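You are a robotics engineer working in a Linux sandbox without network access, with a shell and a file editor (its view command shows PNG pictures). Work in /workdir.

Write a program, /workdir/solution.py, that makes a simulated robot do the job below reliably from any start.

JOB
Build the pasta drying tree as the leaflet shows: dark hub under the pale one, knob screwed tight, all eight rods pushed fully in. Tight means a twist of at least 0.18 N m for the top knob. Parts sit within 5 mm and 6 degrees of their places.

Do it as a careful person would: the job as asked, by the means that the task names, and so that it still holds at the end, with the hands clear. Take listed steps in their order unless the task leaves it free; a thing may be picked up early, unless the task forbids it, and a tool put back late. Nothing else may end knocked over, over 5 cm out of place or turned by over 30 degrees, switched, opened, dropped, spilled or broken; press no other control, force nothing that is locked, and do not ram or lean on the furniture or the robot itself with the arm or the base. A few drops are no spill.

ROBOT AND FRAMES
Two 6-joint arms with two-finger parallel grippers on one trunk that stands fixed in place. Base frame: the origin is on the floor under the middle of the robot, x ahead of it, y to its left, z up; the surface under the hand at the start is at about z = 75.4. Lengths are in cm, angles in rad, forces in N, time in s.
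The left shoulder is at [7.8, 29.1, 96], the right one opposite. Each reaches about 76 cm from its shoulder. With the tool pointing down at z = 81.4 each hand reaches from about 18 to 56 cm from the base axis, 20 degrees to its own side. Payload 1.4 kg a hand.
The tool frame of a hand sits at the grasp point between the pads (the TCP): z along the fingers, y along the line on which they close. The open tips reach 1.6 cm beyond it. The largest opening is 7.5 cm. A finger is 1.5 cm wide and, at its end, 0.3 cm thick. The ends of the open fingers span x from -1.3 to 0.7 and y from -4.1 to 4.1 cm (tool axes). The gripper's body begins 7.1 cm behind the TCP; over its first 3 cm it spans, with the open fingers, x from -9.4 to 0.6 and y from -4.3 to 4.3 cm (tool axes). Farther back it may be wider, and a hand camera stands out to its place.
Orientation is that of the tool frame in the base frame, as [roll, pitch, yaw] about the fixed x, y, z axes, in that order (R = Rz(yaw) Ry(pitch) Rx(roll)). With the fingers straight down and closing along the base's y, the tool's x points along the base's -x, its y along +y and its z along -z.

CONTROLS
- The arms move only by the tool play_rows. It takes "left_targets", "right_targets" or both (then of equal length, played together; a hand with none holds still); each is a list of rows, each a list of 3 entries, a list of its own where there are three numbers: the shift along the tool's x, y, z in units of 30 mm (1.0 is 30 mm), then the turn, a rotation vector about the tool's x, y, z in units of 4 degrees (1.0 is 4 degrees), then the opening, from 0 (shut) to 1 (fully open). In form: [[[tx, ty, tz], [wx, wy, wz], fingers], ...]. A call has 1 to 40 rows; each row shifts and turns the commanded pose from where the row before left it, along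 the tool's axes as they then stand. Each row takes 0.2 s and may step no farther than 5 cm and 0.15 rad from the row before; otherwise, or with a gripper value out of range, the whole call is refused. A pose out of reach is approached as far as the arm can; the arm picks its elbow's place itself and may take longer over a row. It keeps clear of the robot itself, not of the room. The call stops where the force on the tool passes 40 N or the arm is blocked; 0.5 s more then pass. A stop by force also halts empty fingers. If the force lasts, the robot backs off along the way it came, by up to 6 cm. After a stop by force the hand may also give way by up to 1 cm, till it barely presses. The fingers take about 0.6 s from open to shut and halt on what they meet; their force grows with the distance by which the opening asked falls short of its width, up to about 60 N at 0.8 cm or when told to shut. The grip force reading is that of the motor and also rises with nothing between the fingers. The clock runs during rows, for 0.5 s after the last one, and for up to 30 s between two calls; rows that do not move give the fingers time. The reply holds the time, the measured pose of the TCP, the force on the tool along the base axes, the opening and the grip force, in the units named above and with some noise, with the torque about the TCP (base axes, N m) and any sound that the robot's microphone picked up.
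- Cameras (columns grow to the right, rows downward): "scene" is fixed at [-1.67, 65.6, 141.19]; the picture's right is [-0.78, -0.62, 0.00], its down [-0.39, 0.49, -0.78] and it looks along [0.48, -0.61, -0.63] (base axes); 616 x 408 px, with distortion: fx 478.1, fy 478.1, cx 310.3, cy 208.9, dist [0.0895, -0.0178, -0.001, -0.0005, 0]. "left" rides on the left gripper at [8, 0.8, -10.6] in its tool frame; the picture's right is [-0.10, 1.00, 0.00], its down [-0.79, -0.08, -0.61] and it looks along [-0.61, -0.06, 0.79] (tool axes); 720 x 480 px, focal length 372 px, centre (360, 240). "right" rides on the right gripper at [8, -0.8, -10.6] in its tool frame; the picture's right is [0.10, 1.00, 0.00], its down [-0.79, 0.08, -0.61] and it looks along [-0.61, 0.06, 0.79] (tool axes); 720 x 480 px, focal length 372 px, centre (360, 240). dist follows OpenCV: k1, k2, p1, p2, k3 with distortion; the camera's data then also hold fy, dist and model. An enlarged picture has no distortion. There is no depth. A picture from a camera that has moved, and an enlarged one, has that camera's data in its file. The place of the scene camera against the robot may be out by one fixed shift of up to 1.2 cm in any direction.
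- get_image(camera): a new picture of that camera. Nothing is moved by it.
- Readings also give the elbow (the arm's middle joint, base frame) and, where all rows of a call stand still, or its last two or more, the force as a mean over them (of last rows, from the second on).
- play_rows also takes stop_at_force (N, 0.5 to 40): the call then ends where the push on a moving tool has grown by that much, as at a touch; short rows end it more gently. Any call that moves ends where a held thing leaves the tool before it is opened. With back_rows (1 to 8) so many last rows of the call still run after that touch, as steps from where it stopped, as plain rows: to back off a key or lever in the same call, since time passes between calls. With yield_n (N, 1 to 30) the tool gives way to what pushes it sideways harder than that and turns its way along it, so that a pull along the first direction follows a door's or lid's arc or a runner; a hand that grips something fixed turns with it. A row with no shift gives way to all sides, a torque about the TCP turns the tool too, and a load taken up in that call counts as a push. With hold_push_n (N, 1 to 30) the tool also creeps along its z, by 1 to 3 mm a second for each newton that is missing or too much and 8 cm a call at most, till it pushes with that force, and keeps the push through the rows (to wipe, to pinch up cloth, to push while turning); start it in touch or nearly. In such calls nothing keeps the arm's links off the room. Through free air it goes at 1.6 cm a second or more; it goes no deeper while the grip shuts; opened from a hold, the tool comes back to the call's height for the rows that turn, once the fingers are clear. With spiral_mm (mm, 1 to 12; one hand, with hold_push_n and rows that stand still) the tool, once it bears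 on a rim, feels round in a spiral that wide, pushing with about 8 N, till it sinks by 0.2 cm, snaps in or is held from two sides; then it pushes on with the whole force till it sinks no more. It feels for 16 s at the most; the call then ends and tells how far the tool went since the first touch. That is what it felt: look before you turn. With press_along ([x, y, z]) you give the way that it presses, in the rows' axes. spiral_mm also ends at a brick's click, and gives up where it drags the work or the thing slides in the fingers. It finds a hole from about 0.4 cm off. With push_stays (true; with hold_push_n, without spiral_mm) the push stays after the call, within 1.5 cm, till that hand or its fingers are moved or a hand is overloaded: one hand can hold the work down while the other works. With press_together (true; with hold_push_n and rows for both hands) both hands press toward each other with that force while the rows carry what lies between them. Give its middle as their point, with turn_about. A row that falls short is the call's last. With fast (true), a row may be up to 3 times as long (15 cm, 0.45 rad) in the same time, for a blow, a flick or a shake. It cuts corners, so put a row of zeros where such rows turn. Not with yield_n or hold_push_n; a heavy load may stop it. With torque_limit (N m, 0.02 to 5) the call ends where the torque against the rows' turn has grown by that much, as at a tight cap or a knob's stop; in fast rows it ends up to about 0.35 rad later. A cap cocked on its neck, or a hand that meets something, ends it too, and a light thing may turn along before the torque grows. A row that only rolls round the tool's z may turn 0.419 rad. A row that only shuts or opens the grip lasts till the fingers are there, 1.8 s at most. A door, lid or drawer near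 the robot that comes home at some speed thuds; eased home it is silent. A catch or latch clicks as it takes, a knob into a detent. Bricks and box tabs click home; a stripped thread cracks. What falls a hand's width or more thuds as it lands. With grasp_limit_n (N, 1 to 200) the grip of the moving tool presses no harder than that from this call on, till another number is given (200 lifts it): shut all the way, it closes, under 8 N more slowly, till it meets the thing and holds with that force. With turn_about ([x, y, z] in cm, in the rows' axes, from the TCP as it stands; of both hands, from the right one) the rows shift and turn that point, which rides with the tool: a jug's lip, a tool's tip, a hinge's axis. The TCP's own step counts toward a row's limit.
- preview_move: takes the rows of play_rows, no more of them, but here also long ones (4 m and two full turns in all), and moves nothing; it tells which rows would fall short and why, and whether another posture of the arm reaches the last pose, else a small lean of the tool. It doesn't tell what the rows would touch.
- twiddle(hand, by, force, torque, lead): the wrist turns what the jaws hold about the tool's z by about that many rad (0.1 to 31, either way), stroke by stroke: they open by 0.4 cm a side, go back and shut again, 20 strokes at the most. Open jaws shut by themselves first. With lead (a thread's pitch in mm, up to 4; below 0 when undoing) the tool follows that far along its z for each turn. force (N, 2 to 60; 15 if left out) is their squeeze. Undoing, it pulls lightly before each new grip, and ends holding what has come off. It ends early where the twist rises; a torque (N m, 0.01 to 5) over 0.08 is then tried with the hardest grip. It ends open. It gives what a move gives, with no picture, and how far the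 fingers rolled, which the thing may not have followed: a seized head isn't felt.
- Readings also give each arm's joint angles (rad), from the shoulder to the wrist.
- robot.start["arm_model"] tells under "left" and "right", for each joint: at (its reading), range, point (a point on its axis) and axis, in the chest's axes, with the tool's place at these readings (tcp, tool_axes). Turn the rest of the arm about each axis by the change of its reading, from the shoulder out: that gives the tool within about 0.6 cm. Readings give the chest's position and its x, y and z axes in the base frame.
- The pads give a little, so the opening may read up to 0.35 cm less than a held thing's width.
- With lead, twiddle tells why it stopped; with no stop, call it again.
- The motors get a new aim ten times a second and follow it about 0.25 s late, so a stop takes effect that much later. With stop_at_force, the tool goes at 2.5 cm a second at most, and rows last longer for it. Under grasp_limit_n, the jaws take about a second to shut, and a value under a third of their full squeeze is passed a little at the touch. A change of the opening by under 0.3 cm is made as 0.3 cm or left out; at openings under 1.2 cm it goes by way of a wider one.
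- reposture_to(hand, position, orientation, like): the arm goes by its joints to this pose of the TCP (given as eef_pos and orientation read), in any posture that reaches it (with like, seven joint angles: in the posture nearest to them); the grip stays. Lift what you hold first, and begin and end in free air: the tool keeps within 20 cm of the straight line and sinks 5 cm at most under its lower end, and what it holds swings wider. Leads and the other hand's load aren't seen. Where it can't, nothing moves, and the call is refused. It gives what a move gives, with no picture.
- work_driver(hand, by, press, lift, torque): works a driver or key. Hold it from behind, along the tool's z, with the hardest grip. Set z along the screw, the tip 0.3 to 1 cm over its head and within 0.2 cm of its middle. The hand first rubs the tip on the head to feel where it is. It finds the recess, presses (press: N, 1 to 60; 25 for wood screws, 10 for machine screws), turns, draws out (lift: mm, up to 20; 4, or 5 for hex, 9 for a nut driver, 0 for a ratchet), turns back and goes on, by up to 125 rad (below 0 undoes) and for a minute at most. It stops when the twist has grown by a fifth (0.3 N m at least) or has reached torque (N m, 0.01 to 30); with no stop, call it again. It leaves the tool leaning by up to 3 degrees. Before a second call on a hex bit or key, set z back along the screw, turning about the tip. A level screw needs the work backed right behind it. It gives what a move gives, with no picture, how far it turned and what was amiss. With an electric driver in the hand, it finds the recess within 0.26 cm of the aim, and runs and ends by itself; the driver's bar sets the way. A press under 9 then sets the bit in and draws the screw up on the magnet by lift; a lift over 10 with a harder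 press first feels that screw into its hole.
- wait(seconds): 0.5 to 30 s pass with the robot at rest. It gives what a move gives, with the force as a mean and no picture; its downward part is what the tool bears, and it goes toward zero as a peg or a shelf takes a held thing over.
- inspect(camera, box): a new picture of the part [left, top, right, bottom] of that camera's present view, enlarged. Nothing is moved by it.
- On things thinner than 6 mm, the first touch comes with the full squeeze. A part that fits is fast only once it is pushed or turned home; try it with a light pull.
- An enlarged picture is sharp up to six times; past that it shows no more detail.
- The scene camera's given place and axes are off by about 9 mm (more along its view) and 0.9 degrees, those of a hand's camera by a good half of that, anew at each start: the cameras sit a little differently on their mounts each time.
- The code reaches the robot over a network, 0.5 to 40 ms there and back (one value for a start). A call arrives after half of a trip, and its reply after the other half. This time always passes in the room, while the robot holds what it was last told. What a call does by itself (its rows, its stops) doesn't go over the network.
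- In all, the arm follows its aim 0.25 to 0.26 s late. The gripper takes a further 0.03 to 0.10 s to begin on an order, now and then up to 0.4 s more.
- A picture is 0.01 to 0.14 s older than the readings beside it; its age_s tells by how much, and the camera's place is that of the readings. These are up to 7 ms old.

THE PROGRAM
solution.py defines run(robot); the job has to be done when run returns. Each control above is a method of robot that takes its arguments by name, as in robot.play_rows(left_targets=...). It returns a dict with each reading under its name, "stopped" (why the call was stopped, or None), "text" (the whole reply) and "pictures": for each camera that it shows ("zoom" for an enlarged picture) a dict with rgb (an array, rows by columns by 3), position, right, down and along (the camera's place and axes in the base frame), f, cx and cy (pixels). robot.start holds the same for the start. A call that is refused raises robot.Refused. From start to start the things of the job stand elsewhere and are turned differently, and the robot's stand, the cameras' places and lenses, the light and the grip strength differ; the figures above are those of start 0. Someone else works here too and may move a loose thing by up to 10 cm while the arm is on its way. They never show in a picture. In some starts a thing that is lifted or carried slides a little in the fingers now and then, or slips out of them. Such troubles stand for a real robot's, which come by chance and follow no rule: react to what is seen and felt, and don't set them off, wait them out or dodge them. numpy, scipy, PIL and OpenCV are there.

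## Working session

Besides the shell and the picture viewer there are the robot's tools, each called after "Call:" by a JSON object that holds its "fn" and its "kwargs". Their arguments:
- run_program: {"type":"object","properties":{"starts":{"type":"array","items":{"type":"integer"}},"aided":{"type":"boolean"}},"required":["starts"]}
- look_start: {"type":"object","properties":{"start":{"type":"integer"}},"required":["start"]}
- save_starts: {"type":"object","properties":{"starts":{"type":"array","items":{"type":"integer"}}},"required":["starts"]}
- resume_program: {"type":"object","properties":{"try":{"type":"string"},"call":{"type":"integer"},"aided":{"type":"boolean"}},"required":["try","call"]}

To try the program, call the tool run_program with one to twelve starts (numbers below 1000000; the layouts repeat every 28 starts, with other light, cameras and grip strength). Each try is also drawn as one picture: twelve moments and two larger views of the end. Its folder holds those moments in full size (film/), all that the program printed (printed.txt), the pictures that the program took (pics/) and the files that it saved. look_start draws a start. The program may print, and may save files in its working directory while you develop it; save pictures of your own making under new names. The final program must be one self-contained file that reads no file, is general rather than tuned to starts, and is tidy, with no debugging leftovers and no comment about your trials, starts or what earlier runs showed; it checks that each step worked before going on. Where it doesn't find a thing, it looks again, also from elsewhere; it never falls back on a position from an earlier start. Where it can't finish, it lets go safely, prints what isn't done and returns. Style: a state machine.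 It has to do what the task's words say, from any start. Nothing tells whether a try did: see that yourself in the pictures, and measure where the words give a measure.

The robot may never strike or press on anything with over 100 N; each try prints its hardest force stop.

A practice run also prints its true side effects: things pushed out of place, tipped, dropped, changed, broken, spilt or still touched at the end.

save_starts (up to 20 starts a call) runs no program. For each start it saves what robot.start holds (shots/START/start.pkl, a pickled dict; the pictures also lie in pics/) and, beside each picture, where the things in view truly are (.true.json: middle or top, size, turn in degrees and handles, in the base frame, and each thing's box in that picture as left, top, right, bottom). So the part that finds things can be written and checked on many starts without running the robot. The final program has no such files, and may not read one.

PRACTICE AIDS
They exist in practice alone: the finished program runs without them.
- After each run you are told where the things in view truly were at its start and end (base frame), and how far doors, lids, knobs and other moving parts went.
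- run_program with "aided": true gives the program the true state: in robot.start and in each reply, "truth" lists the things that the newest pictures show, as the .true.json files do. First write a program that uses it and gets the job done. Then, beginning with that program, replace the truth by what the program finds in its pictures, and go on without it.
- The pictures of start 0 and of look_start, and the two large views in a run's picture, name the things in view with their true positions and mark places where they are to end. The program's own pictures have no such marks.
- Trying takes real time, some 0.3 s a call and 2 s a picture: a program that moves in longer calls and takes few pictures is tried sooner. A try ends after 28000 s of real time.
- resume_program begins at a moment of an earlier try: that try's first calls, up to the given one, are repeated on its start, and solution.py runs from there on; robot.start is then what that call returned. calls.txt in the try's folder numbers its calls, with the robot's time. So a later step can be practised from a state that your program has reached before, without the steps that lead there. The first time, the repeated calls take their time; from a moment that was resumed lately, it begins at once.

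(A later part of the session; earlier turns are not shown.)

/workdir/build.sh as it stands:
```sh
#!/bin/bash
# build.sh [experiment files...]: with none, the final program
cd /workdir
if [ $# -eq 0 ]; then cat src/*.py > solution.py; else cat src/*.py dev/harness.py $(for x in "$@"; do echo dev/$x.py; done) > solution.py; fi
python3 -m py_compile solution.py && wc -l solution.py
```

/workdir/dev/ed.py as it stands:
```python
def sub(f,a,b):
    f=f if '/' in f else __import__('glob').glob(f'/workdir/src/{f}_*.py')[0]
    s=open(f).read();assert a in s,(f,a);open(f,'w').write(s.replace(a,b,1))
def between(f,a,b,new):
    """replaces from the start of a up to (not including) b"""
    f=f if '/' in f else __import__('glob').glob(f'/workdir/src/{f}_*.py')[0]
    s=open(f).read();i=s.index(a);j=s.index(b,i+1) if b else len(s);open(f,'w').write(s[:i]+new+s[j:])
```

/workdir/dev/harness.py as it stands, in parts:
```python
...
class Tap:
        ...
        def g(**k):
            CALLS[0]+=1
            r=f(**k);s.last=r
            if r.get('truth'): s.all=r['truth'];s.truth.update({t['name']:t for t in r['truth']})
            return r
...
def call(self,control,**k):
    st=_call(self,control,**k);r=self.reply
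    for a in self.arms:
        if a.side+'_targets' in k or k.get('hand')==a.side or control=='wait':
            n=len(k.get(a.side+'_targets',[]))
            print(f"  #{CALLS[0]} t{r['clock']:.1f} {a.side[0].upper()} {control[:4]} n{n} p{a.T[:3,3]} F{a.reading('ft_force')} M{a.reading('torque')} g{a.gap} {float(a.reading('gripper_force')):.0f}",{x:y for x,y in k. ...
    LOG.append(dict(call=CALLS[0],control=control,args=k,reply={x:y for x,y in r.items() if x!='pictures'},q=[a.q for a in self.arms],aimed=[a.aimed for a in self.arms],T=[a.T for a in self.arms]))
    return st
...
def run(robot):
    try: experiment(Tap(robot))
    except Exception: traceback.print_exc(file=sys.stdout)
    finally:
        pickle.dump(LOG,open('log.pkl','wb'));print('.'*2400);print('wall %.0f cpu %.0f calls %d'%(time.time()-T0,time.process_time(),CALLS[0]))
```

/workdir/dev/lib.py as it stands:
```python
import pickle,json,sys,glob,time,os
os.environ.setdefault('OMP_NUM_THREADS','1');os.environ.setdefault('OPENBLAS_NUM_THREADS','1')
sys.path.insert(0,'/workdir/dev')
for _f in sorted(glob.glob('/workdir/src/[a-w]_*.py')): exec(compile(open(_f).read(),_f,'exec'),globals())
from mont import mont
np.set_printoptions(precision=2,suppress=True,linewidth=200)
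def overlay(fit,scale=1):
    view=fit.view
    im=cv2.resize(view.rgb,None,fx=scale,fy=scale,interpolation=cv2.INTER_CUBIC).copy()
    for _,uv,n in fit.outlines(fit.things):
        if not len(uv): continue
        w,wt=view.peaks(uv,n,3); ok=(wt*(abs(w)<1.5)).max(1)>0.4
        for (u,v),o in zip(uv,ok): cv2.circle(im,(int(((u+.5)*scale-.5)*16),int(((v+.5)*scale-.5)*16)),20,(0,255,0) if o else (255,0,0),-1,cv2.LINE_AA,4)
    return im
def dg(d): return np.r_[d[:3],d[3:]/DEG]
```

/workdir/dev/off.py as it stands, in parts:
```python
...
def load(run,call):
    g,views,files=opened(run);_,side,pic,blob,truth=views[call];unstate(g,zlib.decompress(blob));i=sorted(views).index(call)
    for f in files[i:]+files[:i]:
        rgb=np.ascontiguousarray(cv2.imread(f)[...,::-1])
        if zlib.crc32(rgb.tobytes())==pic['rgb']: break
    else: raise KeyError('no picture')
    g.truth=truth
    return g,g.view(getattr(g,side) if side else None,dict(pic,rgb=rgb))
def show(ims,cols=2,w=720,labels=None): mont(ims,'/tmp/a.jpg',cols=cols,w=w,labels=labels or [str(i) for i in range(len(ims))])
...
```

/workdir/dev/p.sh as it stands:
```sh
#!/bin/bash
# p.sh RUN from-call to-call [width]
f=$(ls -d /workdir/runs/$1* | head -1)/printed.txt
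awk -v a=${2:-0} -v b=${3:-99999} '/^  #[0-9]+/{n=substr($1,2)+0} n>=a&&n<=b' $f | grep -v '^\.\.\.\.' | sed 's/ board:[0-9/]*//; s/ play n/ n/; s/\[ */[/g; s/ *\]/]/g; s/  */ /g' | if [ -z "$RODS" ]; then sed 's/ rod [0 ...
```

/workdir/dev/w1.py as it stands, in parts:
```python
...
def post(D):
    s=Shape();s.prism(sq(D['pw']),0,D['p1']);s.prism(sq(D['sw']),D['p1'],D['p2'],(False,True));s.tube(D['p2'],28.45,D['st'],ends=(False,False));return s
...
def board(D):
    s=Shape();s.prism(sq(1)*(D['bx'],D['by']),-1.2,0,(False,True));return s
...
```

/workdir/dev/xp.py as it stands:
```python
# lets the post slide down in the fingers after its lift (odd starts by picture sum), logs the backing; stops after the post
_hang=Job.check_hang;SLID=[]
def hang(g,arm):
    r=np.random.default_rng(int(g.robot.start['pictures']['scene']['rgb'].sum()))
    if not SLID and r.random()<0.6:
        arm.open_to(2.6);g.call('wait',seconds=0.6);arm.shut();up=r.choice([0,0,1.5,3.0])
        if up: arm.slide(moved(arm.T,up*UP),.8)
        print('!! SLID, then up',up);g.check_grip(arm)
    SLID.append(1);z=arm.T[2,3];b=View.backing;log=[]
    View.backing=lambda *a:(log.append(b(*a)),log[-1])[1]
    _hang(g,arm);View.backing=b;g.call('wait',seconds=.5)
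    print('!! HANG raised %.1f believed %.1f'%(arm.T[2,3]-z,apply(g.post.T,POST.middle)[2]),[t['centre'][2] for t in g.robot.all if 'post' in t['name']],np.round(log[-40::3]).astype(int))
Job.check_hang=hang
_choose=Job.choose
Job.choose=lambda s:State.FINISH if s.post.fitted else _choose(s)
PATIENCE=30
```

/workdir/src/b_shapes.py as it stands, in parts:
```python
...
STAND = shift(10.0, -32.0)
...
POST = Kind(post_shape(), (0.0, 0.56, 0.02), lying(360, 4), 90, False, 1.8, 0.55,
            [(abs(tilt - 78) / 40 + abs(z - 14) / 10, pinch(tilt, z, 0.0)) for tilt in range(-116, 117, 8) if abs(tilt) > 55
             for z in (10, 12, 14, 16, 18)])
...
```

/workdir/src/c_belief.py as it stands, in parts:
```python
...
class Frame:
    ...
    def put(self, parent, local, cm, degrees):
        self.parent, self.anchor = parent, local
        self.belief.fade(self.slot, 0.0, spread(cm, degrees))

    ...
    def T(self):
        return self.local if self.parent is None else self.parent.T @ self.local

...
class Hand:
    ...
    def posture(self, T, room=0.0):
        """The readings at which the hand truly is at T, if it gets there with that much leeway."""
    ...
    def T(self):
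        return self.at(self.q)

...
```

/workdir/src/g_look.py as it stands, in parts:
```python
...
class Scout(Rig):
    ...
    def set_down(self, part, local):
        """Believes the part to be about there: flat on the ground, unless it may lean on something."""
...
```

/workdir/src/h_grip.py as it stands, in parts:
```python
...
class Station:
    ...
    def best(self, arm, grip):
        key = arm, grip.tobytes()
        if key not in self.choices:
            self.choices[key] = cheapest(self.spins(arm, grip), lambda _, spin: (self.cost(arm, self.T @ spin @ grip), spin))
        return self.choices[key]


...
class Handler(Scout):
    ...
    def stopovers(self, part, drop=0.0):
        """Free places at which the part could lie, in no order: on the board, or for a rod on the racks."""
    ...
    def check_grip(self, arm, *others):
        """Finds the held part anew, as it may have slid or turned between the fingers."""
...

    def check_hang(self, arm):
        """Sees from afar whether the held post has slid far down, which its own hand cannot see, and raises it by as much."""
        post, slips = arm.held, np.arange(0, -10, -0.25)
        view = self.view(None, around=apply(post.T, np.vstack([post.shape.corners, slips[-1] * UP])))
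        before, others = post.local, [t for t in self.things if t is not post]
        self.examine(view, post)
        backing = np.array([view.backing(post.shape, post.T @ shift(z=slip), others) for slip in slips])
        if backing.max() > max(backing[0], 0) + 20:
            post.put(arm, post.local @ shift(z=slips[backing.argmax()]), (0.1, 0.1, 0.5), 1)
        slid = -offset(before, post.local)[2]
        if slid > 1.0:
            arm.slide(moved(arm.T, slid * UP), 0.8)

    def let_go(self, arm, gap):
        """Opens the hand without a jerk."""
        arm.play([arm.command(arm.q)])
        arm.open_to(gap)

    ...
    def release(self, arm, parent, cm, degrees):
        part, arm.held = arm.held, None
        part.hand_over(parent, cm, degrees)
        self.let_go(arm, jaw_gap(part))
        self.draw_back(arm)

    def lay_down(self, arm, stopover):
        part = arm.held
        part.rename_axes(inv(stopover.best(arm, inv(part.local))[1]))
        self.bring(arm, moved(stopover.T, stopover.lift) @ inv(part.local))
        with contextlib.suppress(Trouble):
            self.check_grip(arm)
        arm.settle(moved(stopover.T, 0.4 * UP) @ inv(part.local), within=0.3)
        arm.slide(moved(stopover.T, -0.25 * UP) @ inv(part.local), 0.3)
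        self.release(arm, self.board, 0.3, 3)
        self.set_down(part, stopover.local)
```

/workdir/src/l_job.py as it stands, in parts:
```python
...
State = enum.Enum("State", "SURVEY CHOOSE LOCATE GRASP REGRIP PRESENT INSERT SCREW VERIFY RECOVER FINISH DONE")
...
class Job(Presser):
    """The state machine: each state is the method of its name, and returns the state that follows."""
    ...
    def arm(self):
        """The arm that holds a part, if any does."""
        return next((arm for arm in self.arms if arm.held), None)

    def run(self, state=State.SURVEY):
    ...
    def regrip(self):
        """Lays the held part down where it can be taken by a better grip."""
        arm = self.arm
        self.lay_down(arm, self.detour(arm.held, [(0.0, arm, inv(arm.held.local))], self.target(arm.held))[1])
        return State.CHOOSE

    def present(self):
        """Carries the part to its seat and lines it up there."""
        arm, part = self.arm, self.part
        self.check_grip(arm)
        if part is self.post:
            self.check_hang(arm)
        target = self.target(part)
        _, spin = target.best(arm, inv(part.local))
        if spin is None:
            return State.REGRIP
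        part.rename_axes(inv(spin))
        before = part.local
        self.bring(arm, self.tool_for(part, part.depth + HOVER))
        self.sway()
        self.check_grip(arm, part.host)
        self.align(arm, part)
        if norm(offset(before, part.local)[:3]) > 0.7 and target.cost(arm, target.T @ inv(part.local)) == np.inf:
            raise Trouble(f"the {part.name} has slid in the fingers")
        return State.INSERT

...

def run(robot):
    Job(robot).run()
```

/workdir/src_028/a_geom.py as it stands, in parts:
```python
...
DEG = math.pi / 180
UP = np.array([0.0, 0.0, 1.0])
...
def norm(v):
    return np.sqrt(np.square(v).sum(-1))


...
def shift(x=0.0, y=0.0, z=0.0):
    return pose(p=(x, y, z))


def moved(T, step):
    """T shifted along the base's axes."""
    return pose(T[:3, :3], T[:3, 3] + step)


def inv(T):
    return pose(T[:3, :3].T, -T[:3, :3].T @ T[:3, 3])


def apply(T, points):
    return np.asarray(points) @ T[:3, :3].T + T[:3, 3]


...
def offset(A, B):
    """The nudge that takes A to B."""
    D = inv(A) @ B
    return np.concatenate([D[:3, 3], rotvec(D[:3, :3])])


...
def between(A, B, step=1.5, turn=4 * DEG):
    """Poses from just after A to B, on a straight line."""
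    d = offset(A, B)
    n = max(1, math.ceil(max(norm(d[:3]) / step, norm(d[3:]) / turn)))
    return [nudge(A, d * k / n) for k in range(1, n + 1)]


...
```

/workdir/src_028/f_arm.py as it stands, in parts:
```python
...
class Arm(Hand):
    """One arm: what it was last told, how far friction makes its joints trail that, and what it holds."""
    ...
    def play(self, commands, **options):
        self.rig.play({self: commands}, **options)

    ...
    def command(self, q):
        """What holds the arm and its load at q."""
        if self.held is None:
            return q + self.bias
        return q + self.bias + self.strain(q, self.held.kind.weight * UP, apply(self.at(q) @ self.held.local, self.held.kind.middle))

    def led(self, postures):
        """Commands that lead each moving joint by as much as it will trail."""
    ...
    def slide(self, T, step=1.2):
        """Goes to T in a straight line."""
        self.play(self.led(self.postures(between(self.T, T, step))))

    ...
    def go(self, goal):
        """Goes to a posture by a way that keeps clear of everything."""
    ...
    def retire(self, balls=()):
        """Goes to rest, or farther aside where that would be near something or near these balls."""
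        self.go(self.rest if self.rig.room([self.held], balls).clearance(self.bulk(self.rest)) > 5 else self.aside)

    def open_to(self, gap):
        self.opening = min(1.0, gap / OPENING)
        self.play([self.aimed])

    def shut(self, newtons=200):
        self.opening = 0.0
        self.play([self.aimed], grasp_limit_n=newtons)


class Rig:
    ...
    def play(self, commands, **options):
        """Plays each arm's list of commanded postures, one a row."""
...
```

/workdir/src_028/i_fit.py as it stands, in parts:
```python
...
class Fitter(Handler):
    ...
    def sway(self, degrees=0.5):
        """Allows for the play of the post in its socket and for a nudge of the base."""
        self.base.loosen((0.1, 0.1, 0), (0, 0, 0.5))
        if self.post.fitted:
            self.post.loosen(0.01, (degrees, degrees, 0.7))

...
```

```bash
cd /workdir; ./build.sh >/dev/null; for d in runs/029*; do echo "# $(basename $d) $(grep -E '^!! (SLID|HANG|TROUB)' $d/printed.txt | head -4 | sed 's/  */ /g; s/!! //' | cut -c1-110 | tr '\n' ';')"; done
```

```text
# 029_start108 SLID, then up 0.0;HANG raised 1.5 believed 95.8 [92.9] [52 53 59 65 63 67 64 62 59 55 59 56 56 56];
# 029_start116 SLID, then up 0.0;HANG raised 8.3 believed 96.6 [99.3] [39 43 50 66 65 68 68 69 70 68 66 66 67 66];
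# 029_start120 SLID, then up 0.0;HANG raised 1.5 believed 96.6 [92.7] [35 37 36 37 34 35 31 30 26 25 25 20 24 24];TROUBLE PRESENT the post could not be lined up;TROUBLE LOCATE the base is nowhere to be seen;
# 029_start130 SLID, then up 1.5;HANG raised 2.4 believed 98.3 [94.9] [40 42 45 44 44 44 44 43 42 44 43 44 44 42];TROUBLE PRESENT something is in the right hand's way;HANG raised 0.0 believed 96.7 [93.5] [0 0 0 0 0 0 0 0 0 0 0 0 0 0];
# 029_start131 SLID, then up 0.0;HANG raised 2.4 believed 96.6 [93.5] [50 52 55 55 52 49 47 49 46 45 41 44 44 46];
# 029_start135 HANG raised -0.1 believed 96.4 [96.7] [90 69 67 62 52 48 50 43 41 43 39 42 37 37];
# 029_start137 HANG raised -0.0 believed 96.9 [96.8] [ 4 5 3 3 1 -1 -3 -2 -2 -2 -4 -3 -2 -2];
# 029_start139 SLID, then up 0.0;HANG raised -0.1 believed 96.1 [90.9] [47 45 46 47 49 52 54 46 48 49 45 44 39 30];TROUBLE PRESENT the post could not be lined up;TROUBLE LOCATE the base is nowhere to be seen;
# 029_start141 HANG raised 0.1 believed 96.9 [96.6] [86 63 61 52 51 39 38 30 30 33 33 37 31 32];
# 029_start143 HANG raised 0.0 believed 96.7 [96.7] [48 38 26 25 20 17 14 14 16 8 9 9 8 13];
```

```bash
cd /workdir/dev; python3 - <<'E'
from off import *
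import re
ims=[];lab=[]
for s in (120,131,139,130,108,116):
    t=open(f'/workdir/runs/029_start{s}/printed.txt').read();i=t.index('!! HANG');c=re.findall(r'#(\d+) look scene',t[:i])[-1]
    ims.append(cv2.imread(f'/workdir/runs/029_start{s}/v{int(c):04d}_scene.jpg')[...,::-1]);lab.append(f'{s}:{c}')
show(ims,3,500,lab);print(lab)
E
```

```text
['120:31', '131:42', '139:31', '130:37', '108:31', '116:31']
```

View /tmp/a.jpg

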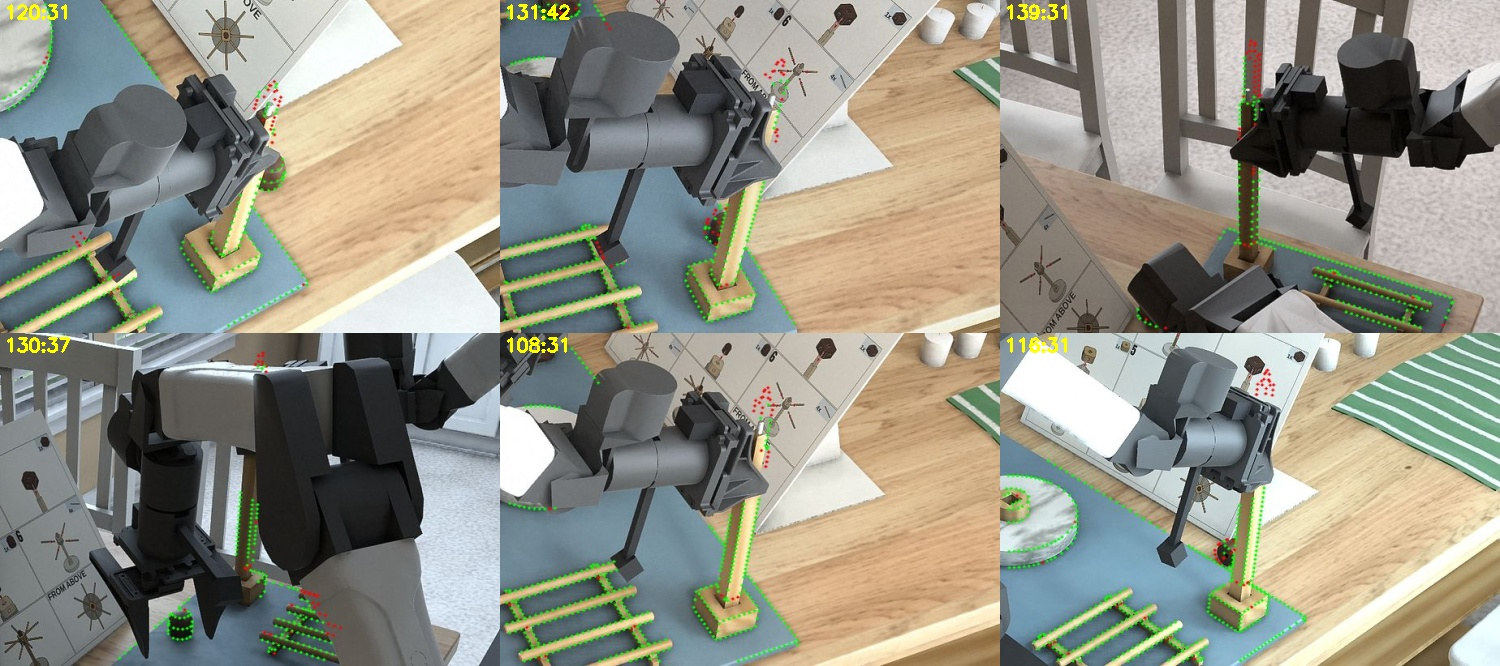

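```bash
cd /workdir/dev; python3 - <<'E'
from ed import *
between('h','    def check_hang(','    def let_go(self','''    def leave_stand(self, arm):
        """Steps aside with the lifted post. If that twists the wrist, the post has slid back into its stand and is lifted more."""
        start, aside = arm.T, moved(arm.T, 2.5 * self.board.T[:3, 1])
        arm.slide(aside, 0.8)
        if norm(offset(arm.T, aside)[3:]) > 1.5 * DEG:
            arm.slide(start, 0.8)
            arm.slide(moved(start, 4.5 * UP), 0.8)
            self.post.put(arm, self.post.local @ shift(z=-4.5), (0.1, 0.1, 1.5), 1)

''')
sub('l','''        self.check_grip(arm)
        if part is self.post:
            self.check_hang(arm)
''','''        if part is self.post and norm(offset(self.board.T @ STAND, part.T)[:2]) < 1.5:
            self.leave_stand(arm)
        self.check_grip(arm)
''')
between('l','        arm = self.arm\n        for drop in','\n\ndef run(robot)','''        arm = self.arm
        if arm:
            self.put_away(arm)
            arm.retire()
        return State.DONE
''')
sub('h','''        self.set_down(part, stopover.local)
''','''        self.set_down(part, stopover.local)

    def put_away(self, arm):
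        """Lays the held part on a free place; failing that, lowers it as far as there is room and lets it go."""
        for drop in (0.0, 1.5, 4.0):
            spots = (s for s in self.stopovers(arm.held, drop) if s.best(arm, inv(arm.held.local))[0] < np.inf)
            for stopover in itertools.islice(spots, 3):
                with contextlib.suppress(Trouble):
                    self.lay_down(arm, stopover)
                if not arm.held:
                    return
        clearance, way = arm.clearance(), (arm.posture(T) for T in between(arm.T, moved(arm.T, -30 * UP), 0.5))
        with contextlib.suppress(Trouble):
            arm.play(arm.led([arm.q, *itertools.takewhile(lambda q: q is not None and clearance(q) > 0, way)]))
        self.release(arm, self.board, 1, 10)
''')
open('xp.py','w').write('''# lets the post slide down in the fingers after its lift; stops after the post
_leave=Job.leave_stand;SLID=[]
def leave(g,arm):
    r=np.random.default_rng(int(g.robot.start['pictures']['scene']['rgb'].sum()))
    if not SLID and r.random()<0.6:
        arm.open_to(2.6);g.call('wait',seconds=0.6);arm.shut();up=r.choice([0,1.0,2.0,2.7,3.3])
        if up: arm.slide(moved(arm.T,up*UP),.8)
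        print('!! SLID, then up',up)
    SLID.append(1);z=arm.T[2,3];s=Arm.slide;log=[]
    Arm.slide=lambda a,T,step:(s(a,T,step),log.append(np.r_[norm(offset(a.T,T)[:3]),norm(offset(a.T,T)[3:])/DEG]))
    _leave(g,arm);Arm.slide=s;g.call('wait',seconds=.5)
    print('!! LEAVE raised %.1f believed %.1f'%(arm.T[2,3]-z,apply(g.post.T,POST.middle)[2]),[t['centre'][2] for t in g.robot.all if 'post' in t['name']],log[0])
Job.leave_stand=leave
_choose=Job.choose
Job.choose=lambda s:State.FINISH if s.post.fitted else _choose(s)
PATIENCE=12
''')
s=open('harness.py').read().replace("print('.'*2400)","print('.'*20)")
E
grep -n "def offset" -A4 ../src/a_geom.py; tail -22 ../src/l_job.py; cd ..; ./build.sh xj xp
```

```text
90:def offset(A, B):
91-    """The nudge that takes A to B."""
92-    D = inv(A) @ B
93-    return np.concatenate([D[:3, 3], rotvec(D[:3, :3])])
94-
                    self.back_out(arm, arm.held)
                elif arm.clearance()(arm.q) < 1.5:
                    self.draw_back(arm)
        for arm in self.arms:
            if not arm.held:
                with contextlib.suppress(Trouble):
                    arm.retire()

    def finish(self):
        """Lays down what is still held, takes the hands away and tells what is not done."""
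        todo = [part.name for part in self.parts if not part.fitted]
        print("not in place: " + ", ".join(todo) if todo else "the tree is built")
        self.free_hands()
        arm = self.arm
        if arm:
            self.put_away(arm)
            arm.retire()
        return State.DONE


def run(robot):
    Job(robot).run()
2531 solution.py
```

Call:
{"fn": "run_program", "kwargs": {"starts": [139,120,130,131,108,135], "aided": true}}

```text
start 139: the program ran to its end; ended at 171 s after 78 calls; force stops 0; side effects: none; picture: runs/030_start139/film.png
truly, at the start (base frame, cm): square post middle [62.0, -24.0, 90.8], turned -90.0 degrees; dark hub middle [62.0, 31.0, 78.0], turned -90.0 degrees; drying rod middle [46.0, 29.5, 78.1], turned 0.0 degrees; drying rod middle [46.0, 33.7, 78.1], turned 0.0 degrees; drying rod middle [46.0, 37.9, 78.1], turned 0.0 degrees; drying rod middle [46.0, 42.1, 78.1], turned 0.0 degrees; pale hub middle [62.0, 40.5, 78.0], turned -90.0 degrees; drying rod middle [46.0, -13.5, 78.1], turned 0.0 degrees; drying rod middle [46.0, -17.7, 78.1], turned 0.0 degrees; drying rod middle [46.0, -21.9, 78.1], turned 0.0 degrees; drying rod middle [46.0, -26.1, 78.1], turned 0.0 degrees; top knob middle [70.4, -12.6, 77.0], turned -86.0 degrees
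truly, at the end (base frame, cm): square post middle [40.0, 13.2, 77.5], turned -166.0 degrees; dark hub middle [62.0, 31.0, 78.0], turned -90.0 degrees; drying rod middle [46.0, 29.5, 78.1], turned 0.0 degrees; drying rod middle [46.0, 33.7, 78.1], turned 0.0 degrees; drying rod middle [46.0, 37.9, 78.1], turned 0.0 degrees; drying rod middle [46.0, 42.1, 78.1], turned 0.0 degrees; pale hub middle [62.0, 40.5, 78.0], turned -90.0 degrees; drying rod middle [46.0, -13.5, 78.1], turned 0.0 degrees; drying rod middle [46.0, -17.7, 78.1], turned 0.0 degrees; drying rod middle [46.0, -21.9, 78.1], turned 0.0 degrees; drying rod middle [46.0, -26.1, 78.1], turned 0.0 degrees; top knob middle [70.4, -12.6, 77.0], turned -86.0 degrees; marble base middle [53.0, 8.5, 78.9], turned -88.0 degrees; blue work board middle [52.0, 8.0, 77.5], turned -90.0 degrees
19 p[ 27.5  -30.83 100.75] F[2.  1.1 1.9] M[ 0.03 -0.03  0.  ] g3.72 0   
......................................................................................................................................................................................................................................................................................................................................................................................................................................................................................................................................................................................................................................................................................................................................................................................................................................................................................................................................................................................................................................................................................................................................................................................................................................................................................................................................................................................................................................................................................................................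..........................................................................................................................................................................................................................................................................................................................................................................................................................................................................................................................................................................................................................................................................................................................................................................................................................................................................................................................................................................
wall 351 cpu 70 calls 78

start 120: the program ran to its end; ended at 153 s after 72 calls; force stops 0; side effects: none; picture: runs/030_start120/film.png
truly, at the start (base frame, cm): square post middle [47.0, -34.0, 90.8], turned -90.0 degrees; dark hub middle [47.0, 21.0, 78.0], turned -90.0 degrees; drying rod middle [31.0, 19.5, 78.1], turned 0.0 degrees; drying rod middle [31.0, 23.7, 78.1], turned 0.0 degrees; drying rod middle [31.0, 27.9, 78.1], turned 0.0 degrees; drying rod middle [31.0, 32.1, 78.1], turned 0.0 degrees; pale hub middle [47.0, 30.5, 78.0], turned -90.0 degrees; drying rod middle [31.0, -23.5, 78.1], turned 0.0 degrees; drying rod middle [31.0, -27.7, 78.1], turned 0.0 degrees; drying rod middle [31.0, -31.9, 78.1], turned 0.0 degrees; drying rod middle [31.0, -36.1, 78.1], turned 0.0 degrees; top knob middle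 [56.4, -28.6, 77.0], turned -89.0 degrees; marble base middle [38.0, -2.0, 78.9], turned -90.0 degrees; blue work board middle [37.0, -2.0, 77.5], turned -90.0 degrees
truly, at the end (base frame, cm): square post middle [47.6, -13.5, 79.2], turned 135.0 degrees; dark hub middle [47.0, 21.0, 78.0], turned -90.0 degrees; drying rod middle [31.0, 19.5, 78.1], turned 0.0 degrees; drying rod middle [31.0, 23.7, 78.1], turned 0.0 degrees; drying rod middle [31.0, 27.9, 78.1], turned 0.0 degrees; drying rod middle [31.0, 32.1, 78.1], turned 0.0 degrees; pale hub middle [47.0, 30.5, 78.0], turned -90.0 degrees; drying rod middle [31.0, -23.5, 78.1], turned 0.0 degrees; drying rod middle [31.0, -27.7, 78.1], turned 0.0 degrees; drying rod middle [31.0, -31.9, 78.1], turned 0.0 degrees; drying rod middle [31.0, -36.1, 78.1], turned 0.0 degrees; top knob middle [56.4, -28.6, 77.0], turned -89.0 degrees; marble base middle [38.0, -2.0, 78.9], turned -90.0 degrees; blue work board middle [37.0, -2.0, 77.5], turned -90.0 degrees
20 p[ 27.31 -31.27 101.48] F[0.7 2.1 0.4] M[ 0.01 -0.04 -0.05] g3.71 0   
...........................................................................................................................................................................................................................................................................................................................................................................................................................................................................................................................................................................................................................................................................................................................................................................................................................................................................................................................................................................................................................................................................................................................................................................................................................................................................................................................................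.....................................................................................................................................................................................................................................................................................................................................................................................................................................................................................................................................................................................................................................................................................................................................................................................................................................................................................................................................................................................................................................................................................................................................................
wall 325 cpu 51 calls 72

start 130: the program ran to its end; ended at 136 s after 65 calls; force stops 0; side effects: none; picture: runs/030_start130/film.png
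truly, at the start (base frame, cm): square post middle [52.0, -29.0, 90.8], turned -90.0 degrees; dark hub middle [52.0, 26.0, 78.0], turned -90.0 degrees; drying rod middle [36.0, 24.5, 78.1], turned 0.0 degrees; drying rod middle [36.0, 28.7, 78.1], turned 0.0 degrees; drying rod middle [36.0, 32.9, 78.1], turned 0.0 degrees; drying rod middle [36.0, 37.1, 78.1], turned 0.0 degrees; pale hub middle [52.0, 35.5, 78.0], turned -90.0 degrees; drying rod middle [36.0, -18.5, 78.1], turned 0.0 degrees; drying rod middle [36.0, -22.7, 78.1], turned 0.0 degrees; drying rod middle [36.0, -26.9, 78.1], turned 0.0 degrees; drying rod middle [36.0, -31.1, 78.1], turned 0.0 degrees; top knob middle [49.4, -22.2, 78.2], turned -14.0 degrees; marble base middle [43.0, 3.0, 78.9], turned -90.0 degrees; blue work board middle [42.0, 3.0, 77.5], turned -90.0 degrees
truly, at the end (base frame, cm): square post middle [43.0, 3.0, 92.0], turned -90.0 degrees; dark hub middle [52.0, 26.0, 78.0], turned -90.0 degrees; drying rod middle [36.0, 24.5, 78.1], turned 0.0 degrees; drying rod middle [36.0, 28.7, 78.1], turned 0.0 degrees; drying rod middle [36.0, 32.9, 78.1], turned 0.0 degrees; drying rod middle [36.0, 37.1, 78.1], turned 0.0 degrees; pale hub middle [52.0, 35.5, 78.0], turned -90.0 degrees; drying rod middle [36.0, -18.5, 78.1], turned 0.0 degrees; drying rod middle [36.0, -22.7, 78.1], turned 0.0 degrees; drying rod middle [36.0, -26.9, 78.1], turned 0.0 degrees; drying rod middle [36.0, -31.1, 78.1], turned 0.0 degrees; top knob middle [49.4, -22.2, 78.2], turned -14.0 degrees; marble base middle [43.0, 3.0, 78.9], turned -90.0 degrees; blue work board middle [42.0, 3.0, 77.5], turned -90.0 degrees
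p[ 26.56 -30.58 101.21] F[-3.2  2.3 -4.3] M[ 0.    0.   -0.11] g3.72 0   
......................................................................................................................................................................................................................................................................................................................................................................................................................................................................................................................................................................................................................................................................................................................................................................................................................................................................................................................................................................................................................................................................................................................................................................................................................................................................................................................................................................................................................................................................................................................................................................................................................................................................................................................................................................................................................................................................................................................................................................................................................................................................................................................................................................................................................................................................................................................................................................................................................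..........................................................................
wall 271 cpu 43 calls 65

start 131: the program ran to its end; ended at 189 s after 82 calls; force stops 0; side effects: none; picture: runs/030_start131/film.png
truly, at the start (base frame, cm): square post middle [52.0, -34.0, 90.8], turned -90.0 degrees; dark hub middle [52.0, 21.0, 78.0], turned -90.0 degrees; drying rod middle [36.0, 19.5, 78.1], turned 0.0 degrees; drying rod middle [36.0, 23.7, 78.1], turned 0.0 degrees; drying rod middle [36.0, 27.9, 78.1], turned 0.0 degrees; drying rod middle [36.0, 32.1, 78.1], turned 0.0 degrees; pale hub middle [52.0, 30.5, 78.0], turned -90.0 degrees; drying rod middle [36.0, -23.5, 78.1], turned 0.0 degrees; drying rod middle [36.0, -27.7, 78.1], turned 0.0 degrees; drying rod middle [36.0, -31.9, 78.1], turned 0.0 degrees; drying rod middle [36.0, -36.1, 78.1], turned 0.0 degrees; top knob middle [56.0, -27.3, 78.2], turned 47.0 degrees; marble base middle [43.0, -2.0, 78.9], turned -90.0 degrees; blue work board middle [42.0, -2.0, 77.5], turned -90.0 degrees
truly, at the end (base frame, cm): square post middle [43.0, -2.0, 92.0], turned -90.0 degrees; dark hub middle [52.0, 21.0, 78.0], turned -90.0 degrees; drying rod middle [36.0, 19.5, 78.1], turned 0.0 degrees; drying rod middle [36.0, 23.7, 78.1], turned 0.0 degrees; drying rod middle [36.0, 27.9, 78.1], turned 0.0 degrees; drying rod middle [36.0, 32.1, 78.1], turned 0.0 degrees; pale hub middle [52.0, 30.5, 78.0], turned -90.0 degrees; drying rod middle [36.0, -23.5, 78.1], turned 0.0 degrees; drying rod middle [36.0, -27.7, 78.1], turned 0.0 degrees; drying rod middle [36.0, -31.9, 78.1], turned 0.0 degrees; drying rod middle [36.0, -36.1, 78.1], turned 0.0 degrees; top knob middle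 [56.0, -27.3, 78.2], turned 47.0 degrees; marble base middle [43.0, -2.0, 78.9], turned -90.0 degrees; blue work board middle [42.0, -2.0, 77.5], turned -90.0 degrees
p[ 27.39 -30.41 101.87] F[-1.1  0.3  0.8] M[ 0.    0.05 -0.05] g3.73 0   
..............................................................................................................................................................................................................................................................................................................................................................................................................................................................................................................................................................................................................................................................................................................................................................................................................................................................................................................................................................................................................................................................................................................................................................................................................................................................................................................................................................................................................................................................................................................................................................................................................................................................................................................................................................................................................................................................................................................................................................................................................................................................................................................................................................................................................................................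..................................................................................................................................................................................................................................................
wall 342 cpu 78 calls 82

start 108: the program ran to its end; ended at 145 s after 67 calls; force stops 0; side effects: none; picture: runs/030_start108/film.png
truly, at the start (base frame, cm): square post middle [67.0, -29.0, 90.8], turned -90.0 degrees; dark hub middle [67.0, 26.0, 78.0], turned -90.0 degrees; drying rod middle [51.0, 24.5, 78.1], turned 0.0 degrees; drying rod middle [51.0, 28.7, 78.1], turned 0.0 degrees; drying rod middle [51.0, 32.9, 78.1], turned 0.0 degrees; drying rod middle [51.0, 37.1, 78.1], turned 0.0 degrees; pale hub middle [67.0, 35.5, 78.0], turned -90.0 degrees; drying rod middle [51.0, -18.5, 78.1], turned 0.0 degrees; drying rod middle [51.0, -22.7, 78.1], turned 0.0 degrees; drying rod middle [51.0, -26.9, 78.1], turned 0.0 degrees; drying rod middle [51.0, -31.1, 78.1], turned 0.0 degrees; top knob middle [44.7, -36.5, 77.6], turned 131.0 degrees
truly, at the end (base frame, cm): square post middle [58.0, 3.0, 92.0], turned -90.0 degrees; dark hub middle [67.0, 26.0, 78.0], turned -90.0 degrees; drying rod middle [51.0, 24.5, 78.1], turned 0.0 degrees; drying rod middle [51.0, 28.7, 78.1], turned 0.0 degrees; drying rod middle [51.0, 32.9, 78.1], turned 0.0 degrees; drying rod middle [51.0, 37.1, 78.1], turned 0.0 degrees; pale hub middle [67.0, 35.5, 78.0], turned -90.0 degrees; drying rod middle [51.0, -18.5, 78.1], turned 0.0 degrees; drying rod middle [51.0, -22.7, 78.1], turned 0.0 degrees; drying rod middle [51.0, -26.9, 78.1], turned 0.0 degrees; drying rod middle [51.0, -31.1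, 78.1], turned 0.0 degrees; top knob middle [44.7, -36.5, 77.6], turned 131.0 degrees
p[ 27.43 -31.17 100.63] F[-3.2  0.2 -4.2] M[ 0.   -0.01  0.02] g3.72 0   
...............................................................................................................................................................................................................................................................................................................................................................................................................................................................................................................................................................................................................................................................................................................................................................................................................................................................................................................................................................................................................................................................................................................................................................................................................................................................................................................................................................................................................................................................................................................................................................................................................................................................................................................................................................................................................................................................................................................................................................................................................................................................................................................................................................................................................................................................................................................................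.................................................................................................................................................................
wall 294 cpu 51 calls 67

start 135: the program ran to its end; ended at 201 s after 90 calls; force stops 0; side effects: none; picture: runs/030_start135/film.png
truly, at the start (base frame, cm): square post middle [57.0, -29.0, 90.8], turned -90.0 degrees; dark hub middle [57.0, 26.0, 78.0], turned -90.0 degrees; drying rod middle [41.0, 24.5, 78.1], turned 0.0 degrees; drying rod middle [41.0, 28.7, 78.1], turned 0.0 degrees; drying rod middle [41.0, 32.9, 78.1], turned 0.0 degrees; drying rod middle [41.0, 37.1, 78.1], turned 0.0 degrees; pale hub middle [57.0, 35.5, 78.0], turned -90.0 degrees; drying rod middle [41.0, -18.5, 78.1], turned 0.0 degrees; drying rod middle [41.0, -22.7, 78.1], turned 0.0 degrees; drying rod middle [41.0, -26.9, 78.1], turned 0.0 degrees; drying rod middle [41.0, -31.1, 78.1], turned 0.0 degrees; top knob middle [52.8, -24.5, 78.2], turned 140.0 degrees; marble base middle [48.0, 3.0, 78.9], turned -90.0 degrees; blue work board middle [47.0, 3.0, 77.5], turned -90.0 degrees
truly, at the end (base frame, cm): square post middle [36.0, 2.6, 77.5], turned -171.0 degrees; dark hub middle [57.0, 26.0, 78.0], turned -90.0 degrees; drying rod middle [41.0, 24.5, 78.1], turned 0.0 degrees; drying rod middle [41.0, 28.7, 78.1], turned 0.0 degrees; drying rod middle [41.0, 32.9, 78.1], turned 0.0 degrees; drying rod middle [41.0, 37.1, 78.1], turned 0.0 degrees; pale hub middle [57.0, 35.5, 78.0], turned -90.0 degrees; drying rod middle [41.0, -18.5, 78.1], turned 0.0 degrees; drying rod middle [41.0, -22.7, 78.1], turned 0.0 degrees; drying rod middle [41.0, -26.9, 78.1], turned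 0.0 degrees; drying rod middle [41.0, -31.1, 78.1], turned 0.0 degrees; top knob middle [52.8, -24.5, 78.2], turned 140.0 degrees; marble base middle [48.0, 3.0, 78.9], turned -90.0 degrees; blue work board middle [47.0, 3.0, 77.5], turned -90.0 degrees
p[ 28.05 -30.47 101.31] F[ 1.   1.2 -1.4] M[-0.02 -0.05 -0.04] g3.71 0   
.......................................................................................................................................................................................................................................................................................................................................................................................................................................................................................................................................................................................................................................................................................................................................................................................................................................................................................................................................................................................................................................................................................................................................................................................................................................................................................................................................................................................................................................................................................................................................................................................................................................................................................................................................................................................................................................................................................................................................................................................................................................................................................................................................................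.........................................................................................................................................................................................................................................................................................................................................
wall 446 cpu 69 calls 90
```

```bash
cd /workdir; ./build.sh >/dev/null; for d in runs/030*; do echo "# $(basename $d) $(grep -E '^(!! |== (REG|FIN|GRA))' $d/printed.txt | head -12 | sed 's/  */ /g; s/!! //; s/ wall.*//' | cut -c1-80 | tr '\n' ';')"; done; dev/p.sh 030_start139 34 62 170 | grep -v wait | cut -c1-170 | head -40
```

```text
# 030_start108 == GRASP post call 19 t57;SLID, then up 2.7;LEAVE raised 4.2 believed 99.1 [97.6] [1.57 3.02];== FINISH post call 62 t138;
# 030_start120 == GRASP post call 19 t52;SLID, then up 3.3;LEAVE raised -0.2 believed 100.2 [93.9] [0.18 0.2 ];TROUBLE PRESENT something is in the right hand's way;TROUBLE PRESENT something is in the right hand's way;== FINISH post call 62 t134;
# 030_start130 == GRASP post call 19 t53;SLID, then up 2.0;LEAVE raised 4.5 believed 99.3 [97.2] [1.39 3.16];== FINISH post call 60 t129;
# 030_start131 == GRASP post call 40 t106;LEAVE raised 0.2 believed 97.1 [97.1] [0.28 0.3 ];== FINISH post call 77 t182;
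# 030_start135 == GRASP post call 19 t56;SLID, then up 3.3;LEAVE raised 0.3 believed 100.5 [94.6] [0.46 0.43];TROUBLE PRESENT something is in the right hand's way;TROUBLE INSERT the post sticks 3.4 cm short of its seat;== FINISH post call 78 t179;
# 030_start139 == GRASP post call 33 t92;SLID, then up 3.3;LEAVE raised -0.1 believed 99.4 [93.9] [0.24 0.09];TROUBLE PRESENT something is in the right hand's way;TROUBLE PRESENT a place is out of the right arm's reach;== FINISH post call 66 t148;
 #34 t96.0 R n1 p[62.81 -12.2 85.87] F[-4.5 -2.7 0.3] M[-0.02 0.05 -0.01] g3.71 0 
 #35 t101.7 R n24 p[58.1 -23.51 91.43] F[-2. -0.3 0.4] M[-0.02 0.03 -0.04] g3.71 0 
 #36 look right f372 hand[0.33 -0.14 -0.3 0.23 0.5 0.09] post:151/154 | post[0.76 0.28 0.3 -0.15 -0.48 0.49]
 #37 t106.0 R n18 p[62.41 -23.42 90.06] F[0.4 -0.1 -1.5] M[0.01 0. 0.] g3.71 0 
 #38 t106.9 R n1 p[62.4 -23.44 90.05] F[0.8 -0.8 -0.2] M[-0.04 -0.07 0.04] g1.72 51 {'grasp_limit_n': 200} 
> take post right z[0.97 -0. -0.25]
 #39 t109.0 R n8 p[62.34 -23.45 95.82] F[2.7 -0.1 -3.1] M[-0.02 -0.09 0.] g1.72 51 
== PRESENT post call 39 t109 wall 222
 #40 t109.9 R n1 p[62.39 -23.44 95.88] F[-0.3 0.1 -1.9] M[0.03 0.04 -0.02] g2.62 0 
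 #42 t112.0 R n1 p[62.44 -23.43 95.98] F[1.5 0. -0.4] M[0.03 -0.06 0.01] g1.73 51 {'grasp_limit_n': 200} 
 #43 t113.5 R n5 p[62.4 -23.43 99.13] F[-1.2 -0.4 -2.2] M[0.02 -0.09 0.01] g1.73 51 
!! SLID, then up 3.3
 #44 t114.8 R n4 p[62.38 -21.13 98.99] F[-3. -1.5 -0.9] M[0.02 -0.05 0.06] g1.73 51 
!! LEAVE raised -0.1 believed 99.4 [93.9] [0.24 0.09]
 #46 look right f372 hand[0. 0. 0. 0. 0. 0.] post:72/75 | post[0.34 -0.07 0. -0.06 -2.68 0.07]
 #47 t119.5 L n15 p[27.4 31.02 101.41] F[2.3 -0.9 1.9] M[0.02 -0.05 0.04] g7.5 0 
 #48 t122.5 R n12 p[54.6 3.75 97.72] F[-0.9 -8.6 0.2] M[-0.76 -0.27 -0.04] g1.75 51 
 #49 look right f372 hand[0. 0. 0. 0. 0. 0.] post:54/68 | post[3.36 -0.15 -0.06 -0.63 -13.52 -0.01] base(NO)[0. 0. 0. 0. 0. 0.]
 #50 t127.2 L n16 p[52.23 20.2 91.42] F[-11.2 -1. -2.] M[-0.01 0. 0.05] g7.5 0 
 #51 look left f696 hand[0.2 -0.13 -0.18 -0.32 0.28 0.3] base:238/249 post:60/68 knob:31/41 | base[-0.03 -0.26 0.07 -0.4 0.24 0.02] post[-0.63 -0.69 -0.63 -1.21 4.08 -1.9
 #52 t133.3 R n20 p[54.47 3.58 97.22] F[-1.8 -7.7 1.] M[-0.92 -0.29 -0.07] g1.75 51 
!! TROUBLE PRESENT something is in the right hand's way
PRESENT: something is in the right hand's way
== RECOVER post call 52 t133 wall 275 T:post[55.2,1.7,92.2]y-97t15 pale[62.0,40.5,78.0]y-90t0 knob[70.4,-12.6,77.0]y-86t88 base[53.0,8.0,78.9]y-90t0
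 #54 t135.6 R repo n0 p[54.46 3.11 97.17] F[1.1 -1.4 2.6] M[-0.12 0.05 0.03] g1.73 51 
 #55 t136.3 L repo n0 p[52.2 20.42 91.36] F[1.7 0.4 0.9] M[0. 0.02 0.] g7.5 0 
 #56 t140.1 L n16 p[27.39 31.09 101.22] F[1.5 0. 1.2] M[-0.01 0. -0.01] g7.5 0 
 #57 look left f1199 hand[0. -0.03 0.11 0.12 -0.27 -0.09] base:289/313 post:2/37 knob:4/4 | base[0.02 -0.11 -0.07 0.13 0.38 0.02]
== PRESENT post call 57 t140 wall 295
 #58 look right f372 hand[0. -0.02 0. 0.08 0.01 0.05] post:75/83 | post[2.52 0.24 -0.41 0.73 -8.2 0.59]
 #59 t144.0 R n7 p[53.94 3.75 98.41] F[3.8 -1.2 0.2] M[-0.8 -0.22 -0.14] g1.75 50 
 #60 look right f372 hand[0.02 0. 0.01 0.01 0.03 -0.03] post:96/110 | post[3.27 -0.05 0.11 -0.11 -13.48 0.06] base(NO)[0.02 0.01 0.02 0.03 -0.03 -0.01]
!! TROUBLE PRESENT a place is out of the right arm's reach
PRESENT: a place is out of the right arm's reach
== RECOVER post call 60 t144 wall 307 T:post[54.7,1.8,93.1]y-95t15 pale[62.0,40.5,78.0]y-90t0 knob[70.4,-12.6,77.0]y-86t88 base[53.0,8.0,78.9]y-90t0
 #62 t146.6 R repo n0 p[53.92 3.29 97.99] F[3.1 2.1 1.8] M[-0.06 0.04 0.07] g1.73 51 
```

```bash
cd /workdir/dev; python3 - <<'E'
from ed import *
between('h','    def leave_stand(','    def let_go(self','''    def unhook(self, arm):
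        """A carried post that twists the wrist has slid down in the fingers and is caught on something: lifts it off that."""
        if arm.held is self.post and norm((arm.aimed - arm.command(arm.q))[3:]) > 1.5 * DEG:
            arm.slide(moved(arm.T, 4.5 * UP), 0.8)
            self.post.put(arm, self.post.local @ shift(z=-3.5), (0.1, 0.1, 2.0), 1)

    def leave_stand(self, arm):
        """Takes a short step aside with a post that is over its stand, to feel whether it is free."""
        if arm.held is self.post and norm(offset(self.board.T @ STAND, self.post.T)[:2]) < 1.5:
            arm.slide(moved(arm.T, 2.5 * self.board.T[:3, 1]), 0.8)
            self.unhook(arm)

''')
sub('l','''        if part is self.post and norm(offset(self.board.T @ STAND, part.T)[:2]) < 1.5:
            self.leave_stand(arm)
''','''        self.leave_stand(arm)
''')
sub('l','''        self.sway()
        self.check_grip(arm, part.host)
''','''        self.unhook(arm)
        self.sway()
        self.check_grip(arm, part.host)
''')
open('xp.py','w').write('''# lets the post slide down in the fingers after its lift; stops after the post
_leave=Job.leave_stand;SLID=[]
def leave(g,arm):
    r=np.random.default_rng(int(g.robot.start['pictures']['scene']['rgb'].sum()))
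    if not SLID:
        r.random();arm.open_to(2.6);g.call('wait',seconds=0.6);arm.shut();up=r.choice([0,1.0,2.0,3.3,3.3])
        if up: arm.slide(moved(arm.T,up*UP),.8)
        print('!! SLID, then up',up)
    SLID.append(1);_leave(g,arm)
_un=Job.unhook
def un(g,arm):
    z=arm.T[2,3];d=norm((arm.aimed-arm.command(arm.q))[3:])/DEG;_un(g,arm)
    print('!! UNHOOK %.1f raised %.1f believed %.1f'%(d,arm.T[2,3]-z,apply(g.post.T,POST.middle)[2]),[t['centre'][2] for t in g.robot.all if 'post' in t['name']])
Job.leave_stand=leave;Job.unhook=un
_choose=Job.choose
Job.choose=lambda s:State.FINISH if s.post.fitted else _choose(s)
PATIENCE=30
''')
E
python3 - <<'E'
# wrist twist after ordinary carries of the post in run 027
import pickle,glob,numpy as np
for d in sorted(glob.glob('/workdir/runs/027*')):
    L=[l for l in pickle.load(open(d+'/log.pkl','rb')) if l['control']=='play_rows']
    w=[np.degrees(np.linalg.norm((l['aimed'][k]-l['q'][k])[3:])) for l in L for k,s in enumerate(('left','right')) if s+'_targets' in l['args'] and 1.6<l['reply'][s+'_finger_gap']<1.85 and l['call']<120]
    print(np.round(w[:5],2),end=' ')
E
cd ..; ./build.sh xj xp
```

```text
[ 0.18 13.   51.87  3.48  0.34] [ 0.15 17.12 66.05  7.66  1.11] [ 0.26 18.74 73.19  6.    2.25] [ 0.3  15.11 60.56  7.17  1.1 ] [ 0.3  13.92 53.43  5.38  1.12] [ 0.14 13.59 51.99  6.11  0.49] [ 0.19 19.61 69.51  5.47  0.31] [ 0.44 13.4  52.35  3.72  1.02] [ 0.27 14.24 56.72  8.15  0.39] [ 0.3  13.51 52.75  5.07  1.23] [ 0.16 17.96 72.34  5.07  2.64] [ 0.32 17.32 62.99  4.04  0.76] 2535 solution.py
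```

```bash
cd /workdir; python3 - <<'E'
import pickle,glob,numpy as np
for d in sorted(glob.glob('/workdir/runs/02[67]*')):
    L=[l for l in pickle.load(open(d+'/log.pkl','rb')) if 'aimed' in l]
    w=[np.degrees(np.linalg.norm((n['aimed'][k]-l['q'][k])[3:])) for l,n in zip(L,L[1:]) for k,s in enumerate(('left','right')) if s+'_targets' in l['args'] and 1.6<l['reply'][s+'_finger_gap']<1.85 and l['call']<120]
    print(np.round(w[1:3],2),end=' ')
E
```

```text
[0.18 0.69] [0.07 1.  ] [0.1  0.99] [0.91 0.59] [0.49 1.16] [0.18 0.81] [0.35 0.81] [0.14 0.52] [0.61 1.13] [0.9  0.62] [0.15 0.63] [0.76 0.48] [0.1  0.95] [0.46 0.64] [0.55 0.85] [0.5  0.84] [0.37 0.7 ] [0.37 0.87] [0.56 0.48] [0.1 0.8] [0.47 0.71] [0.1  0.64] [0.41 0.78] [0.22 0.77] 
```

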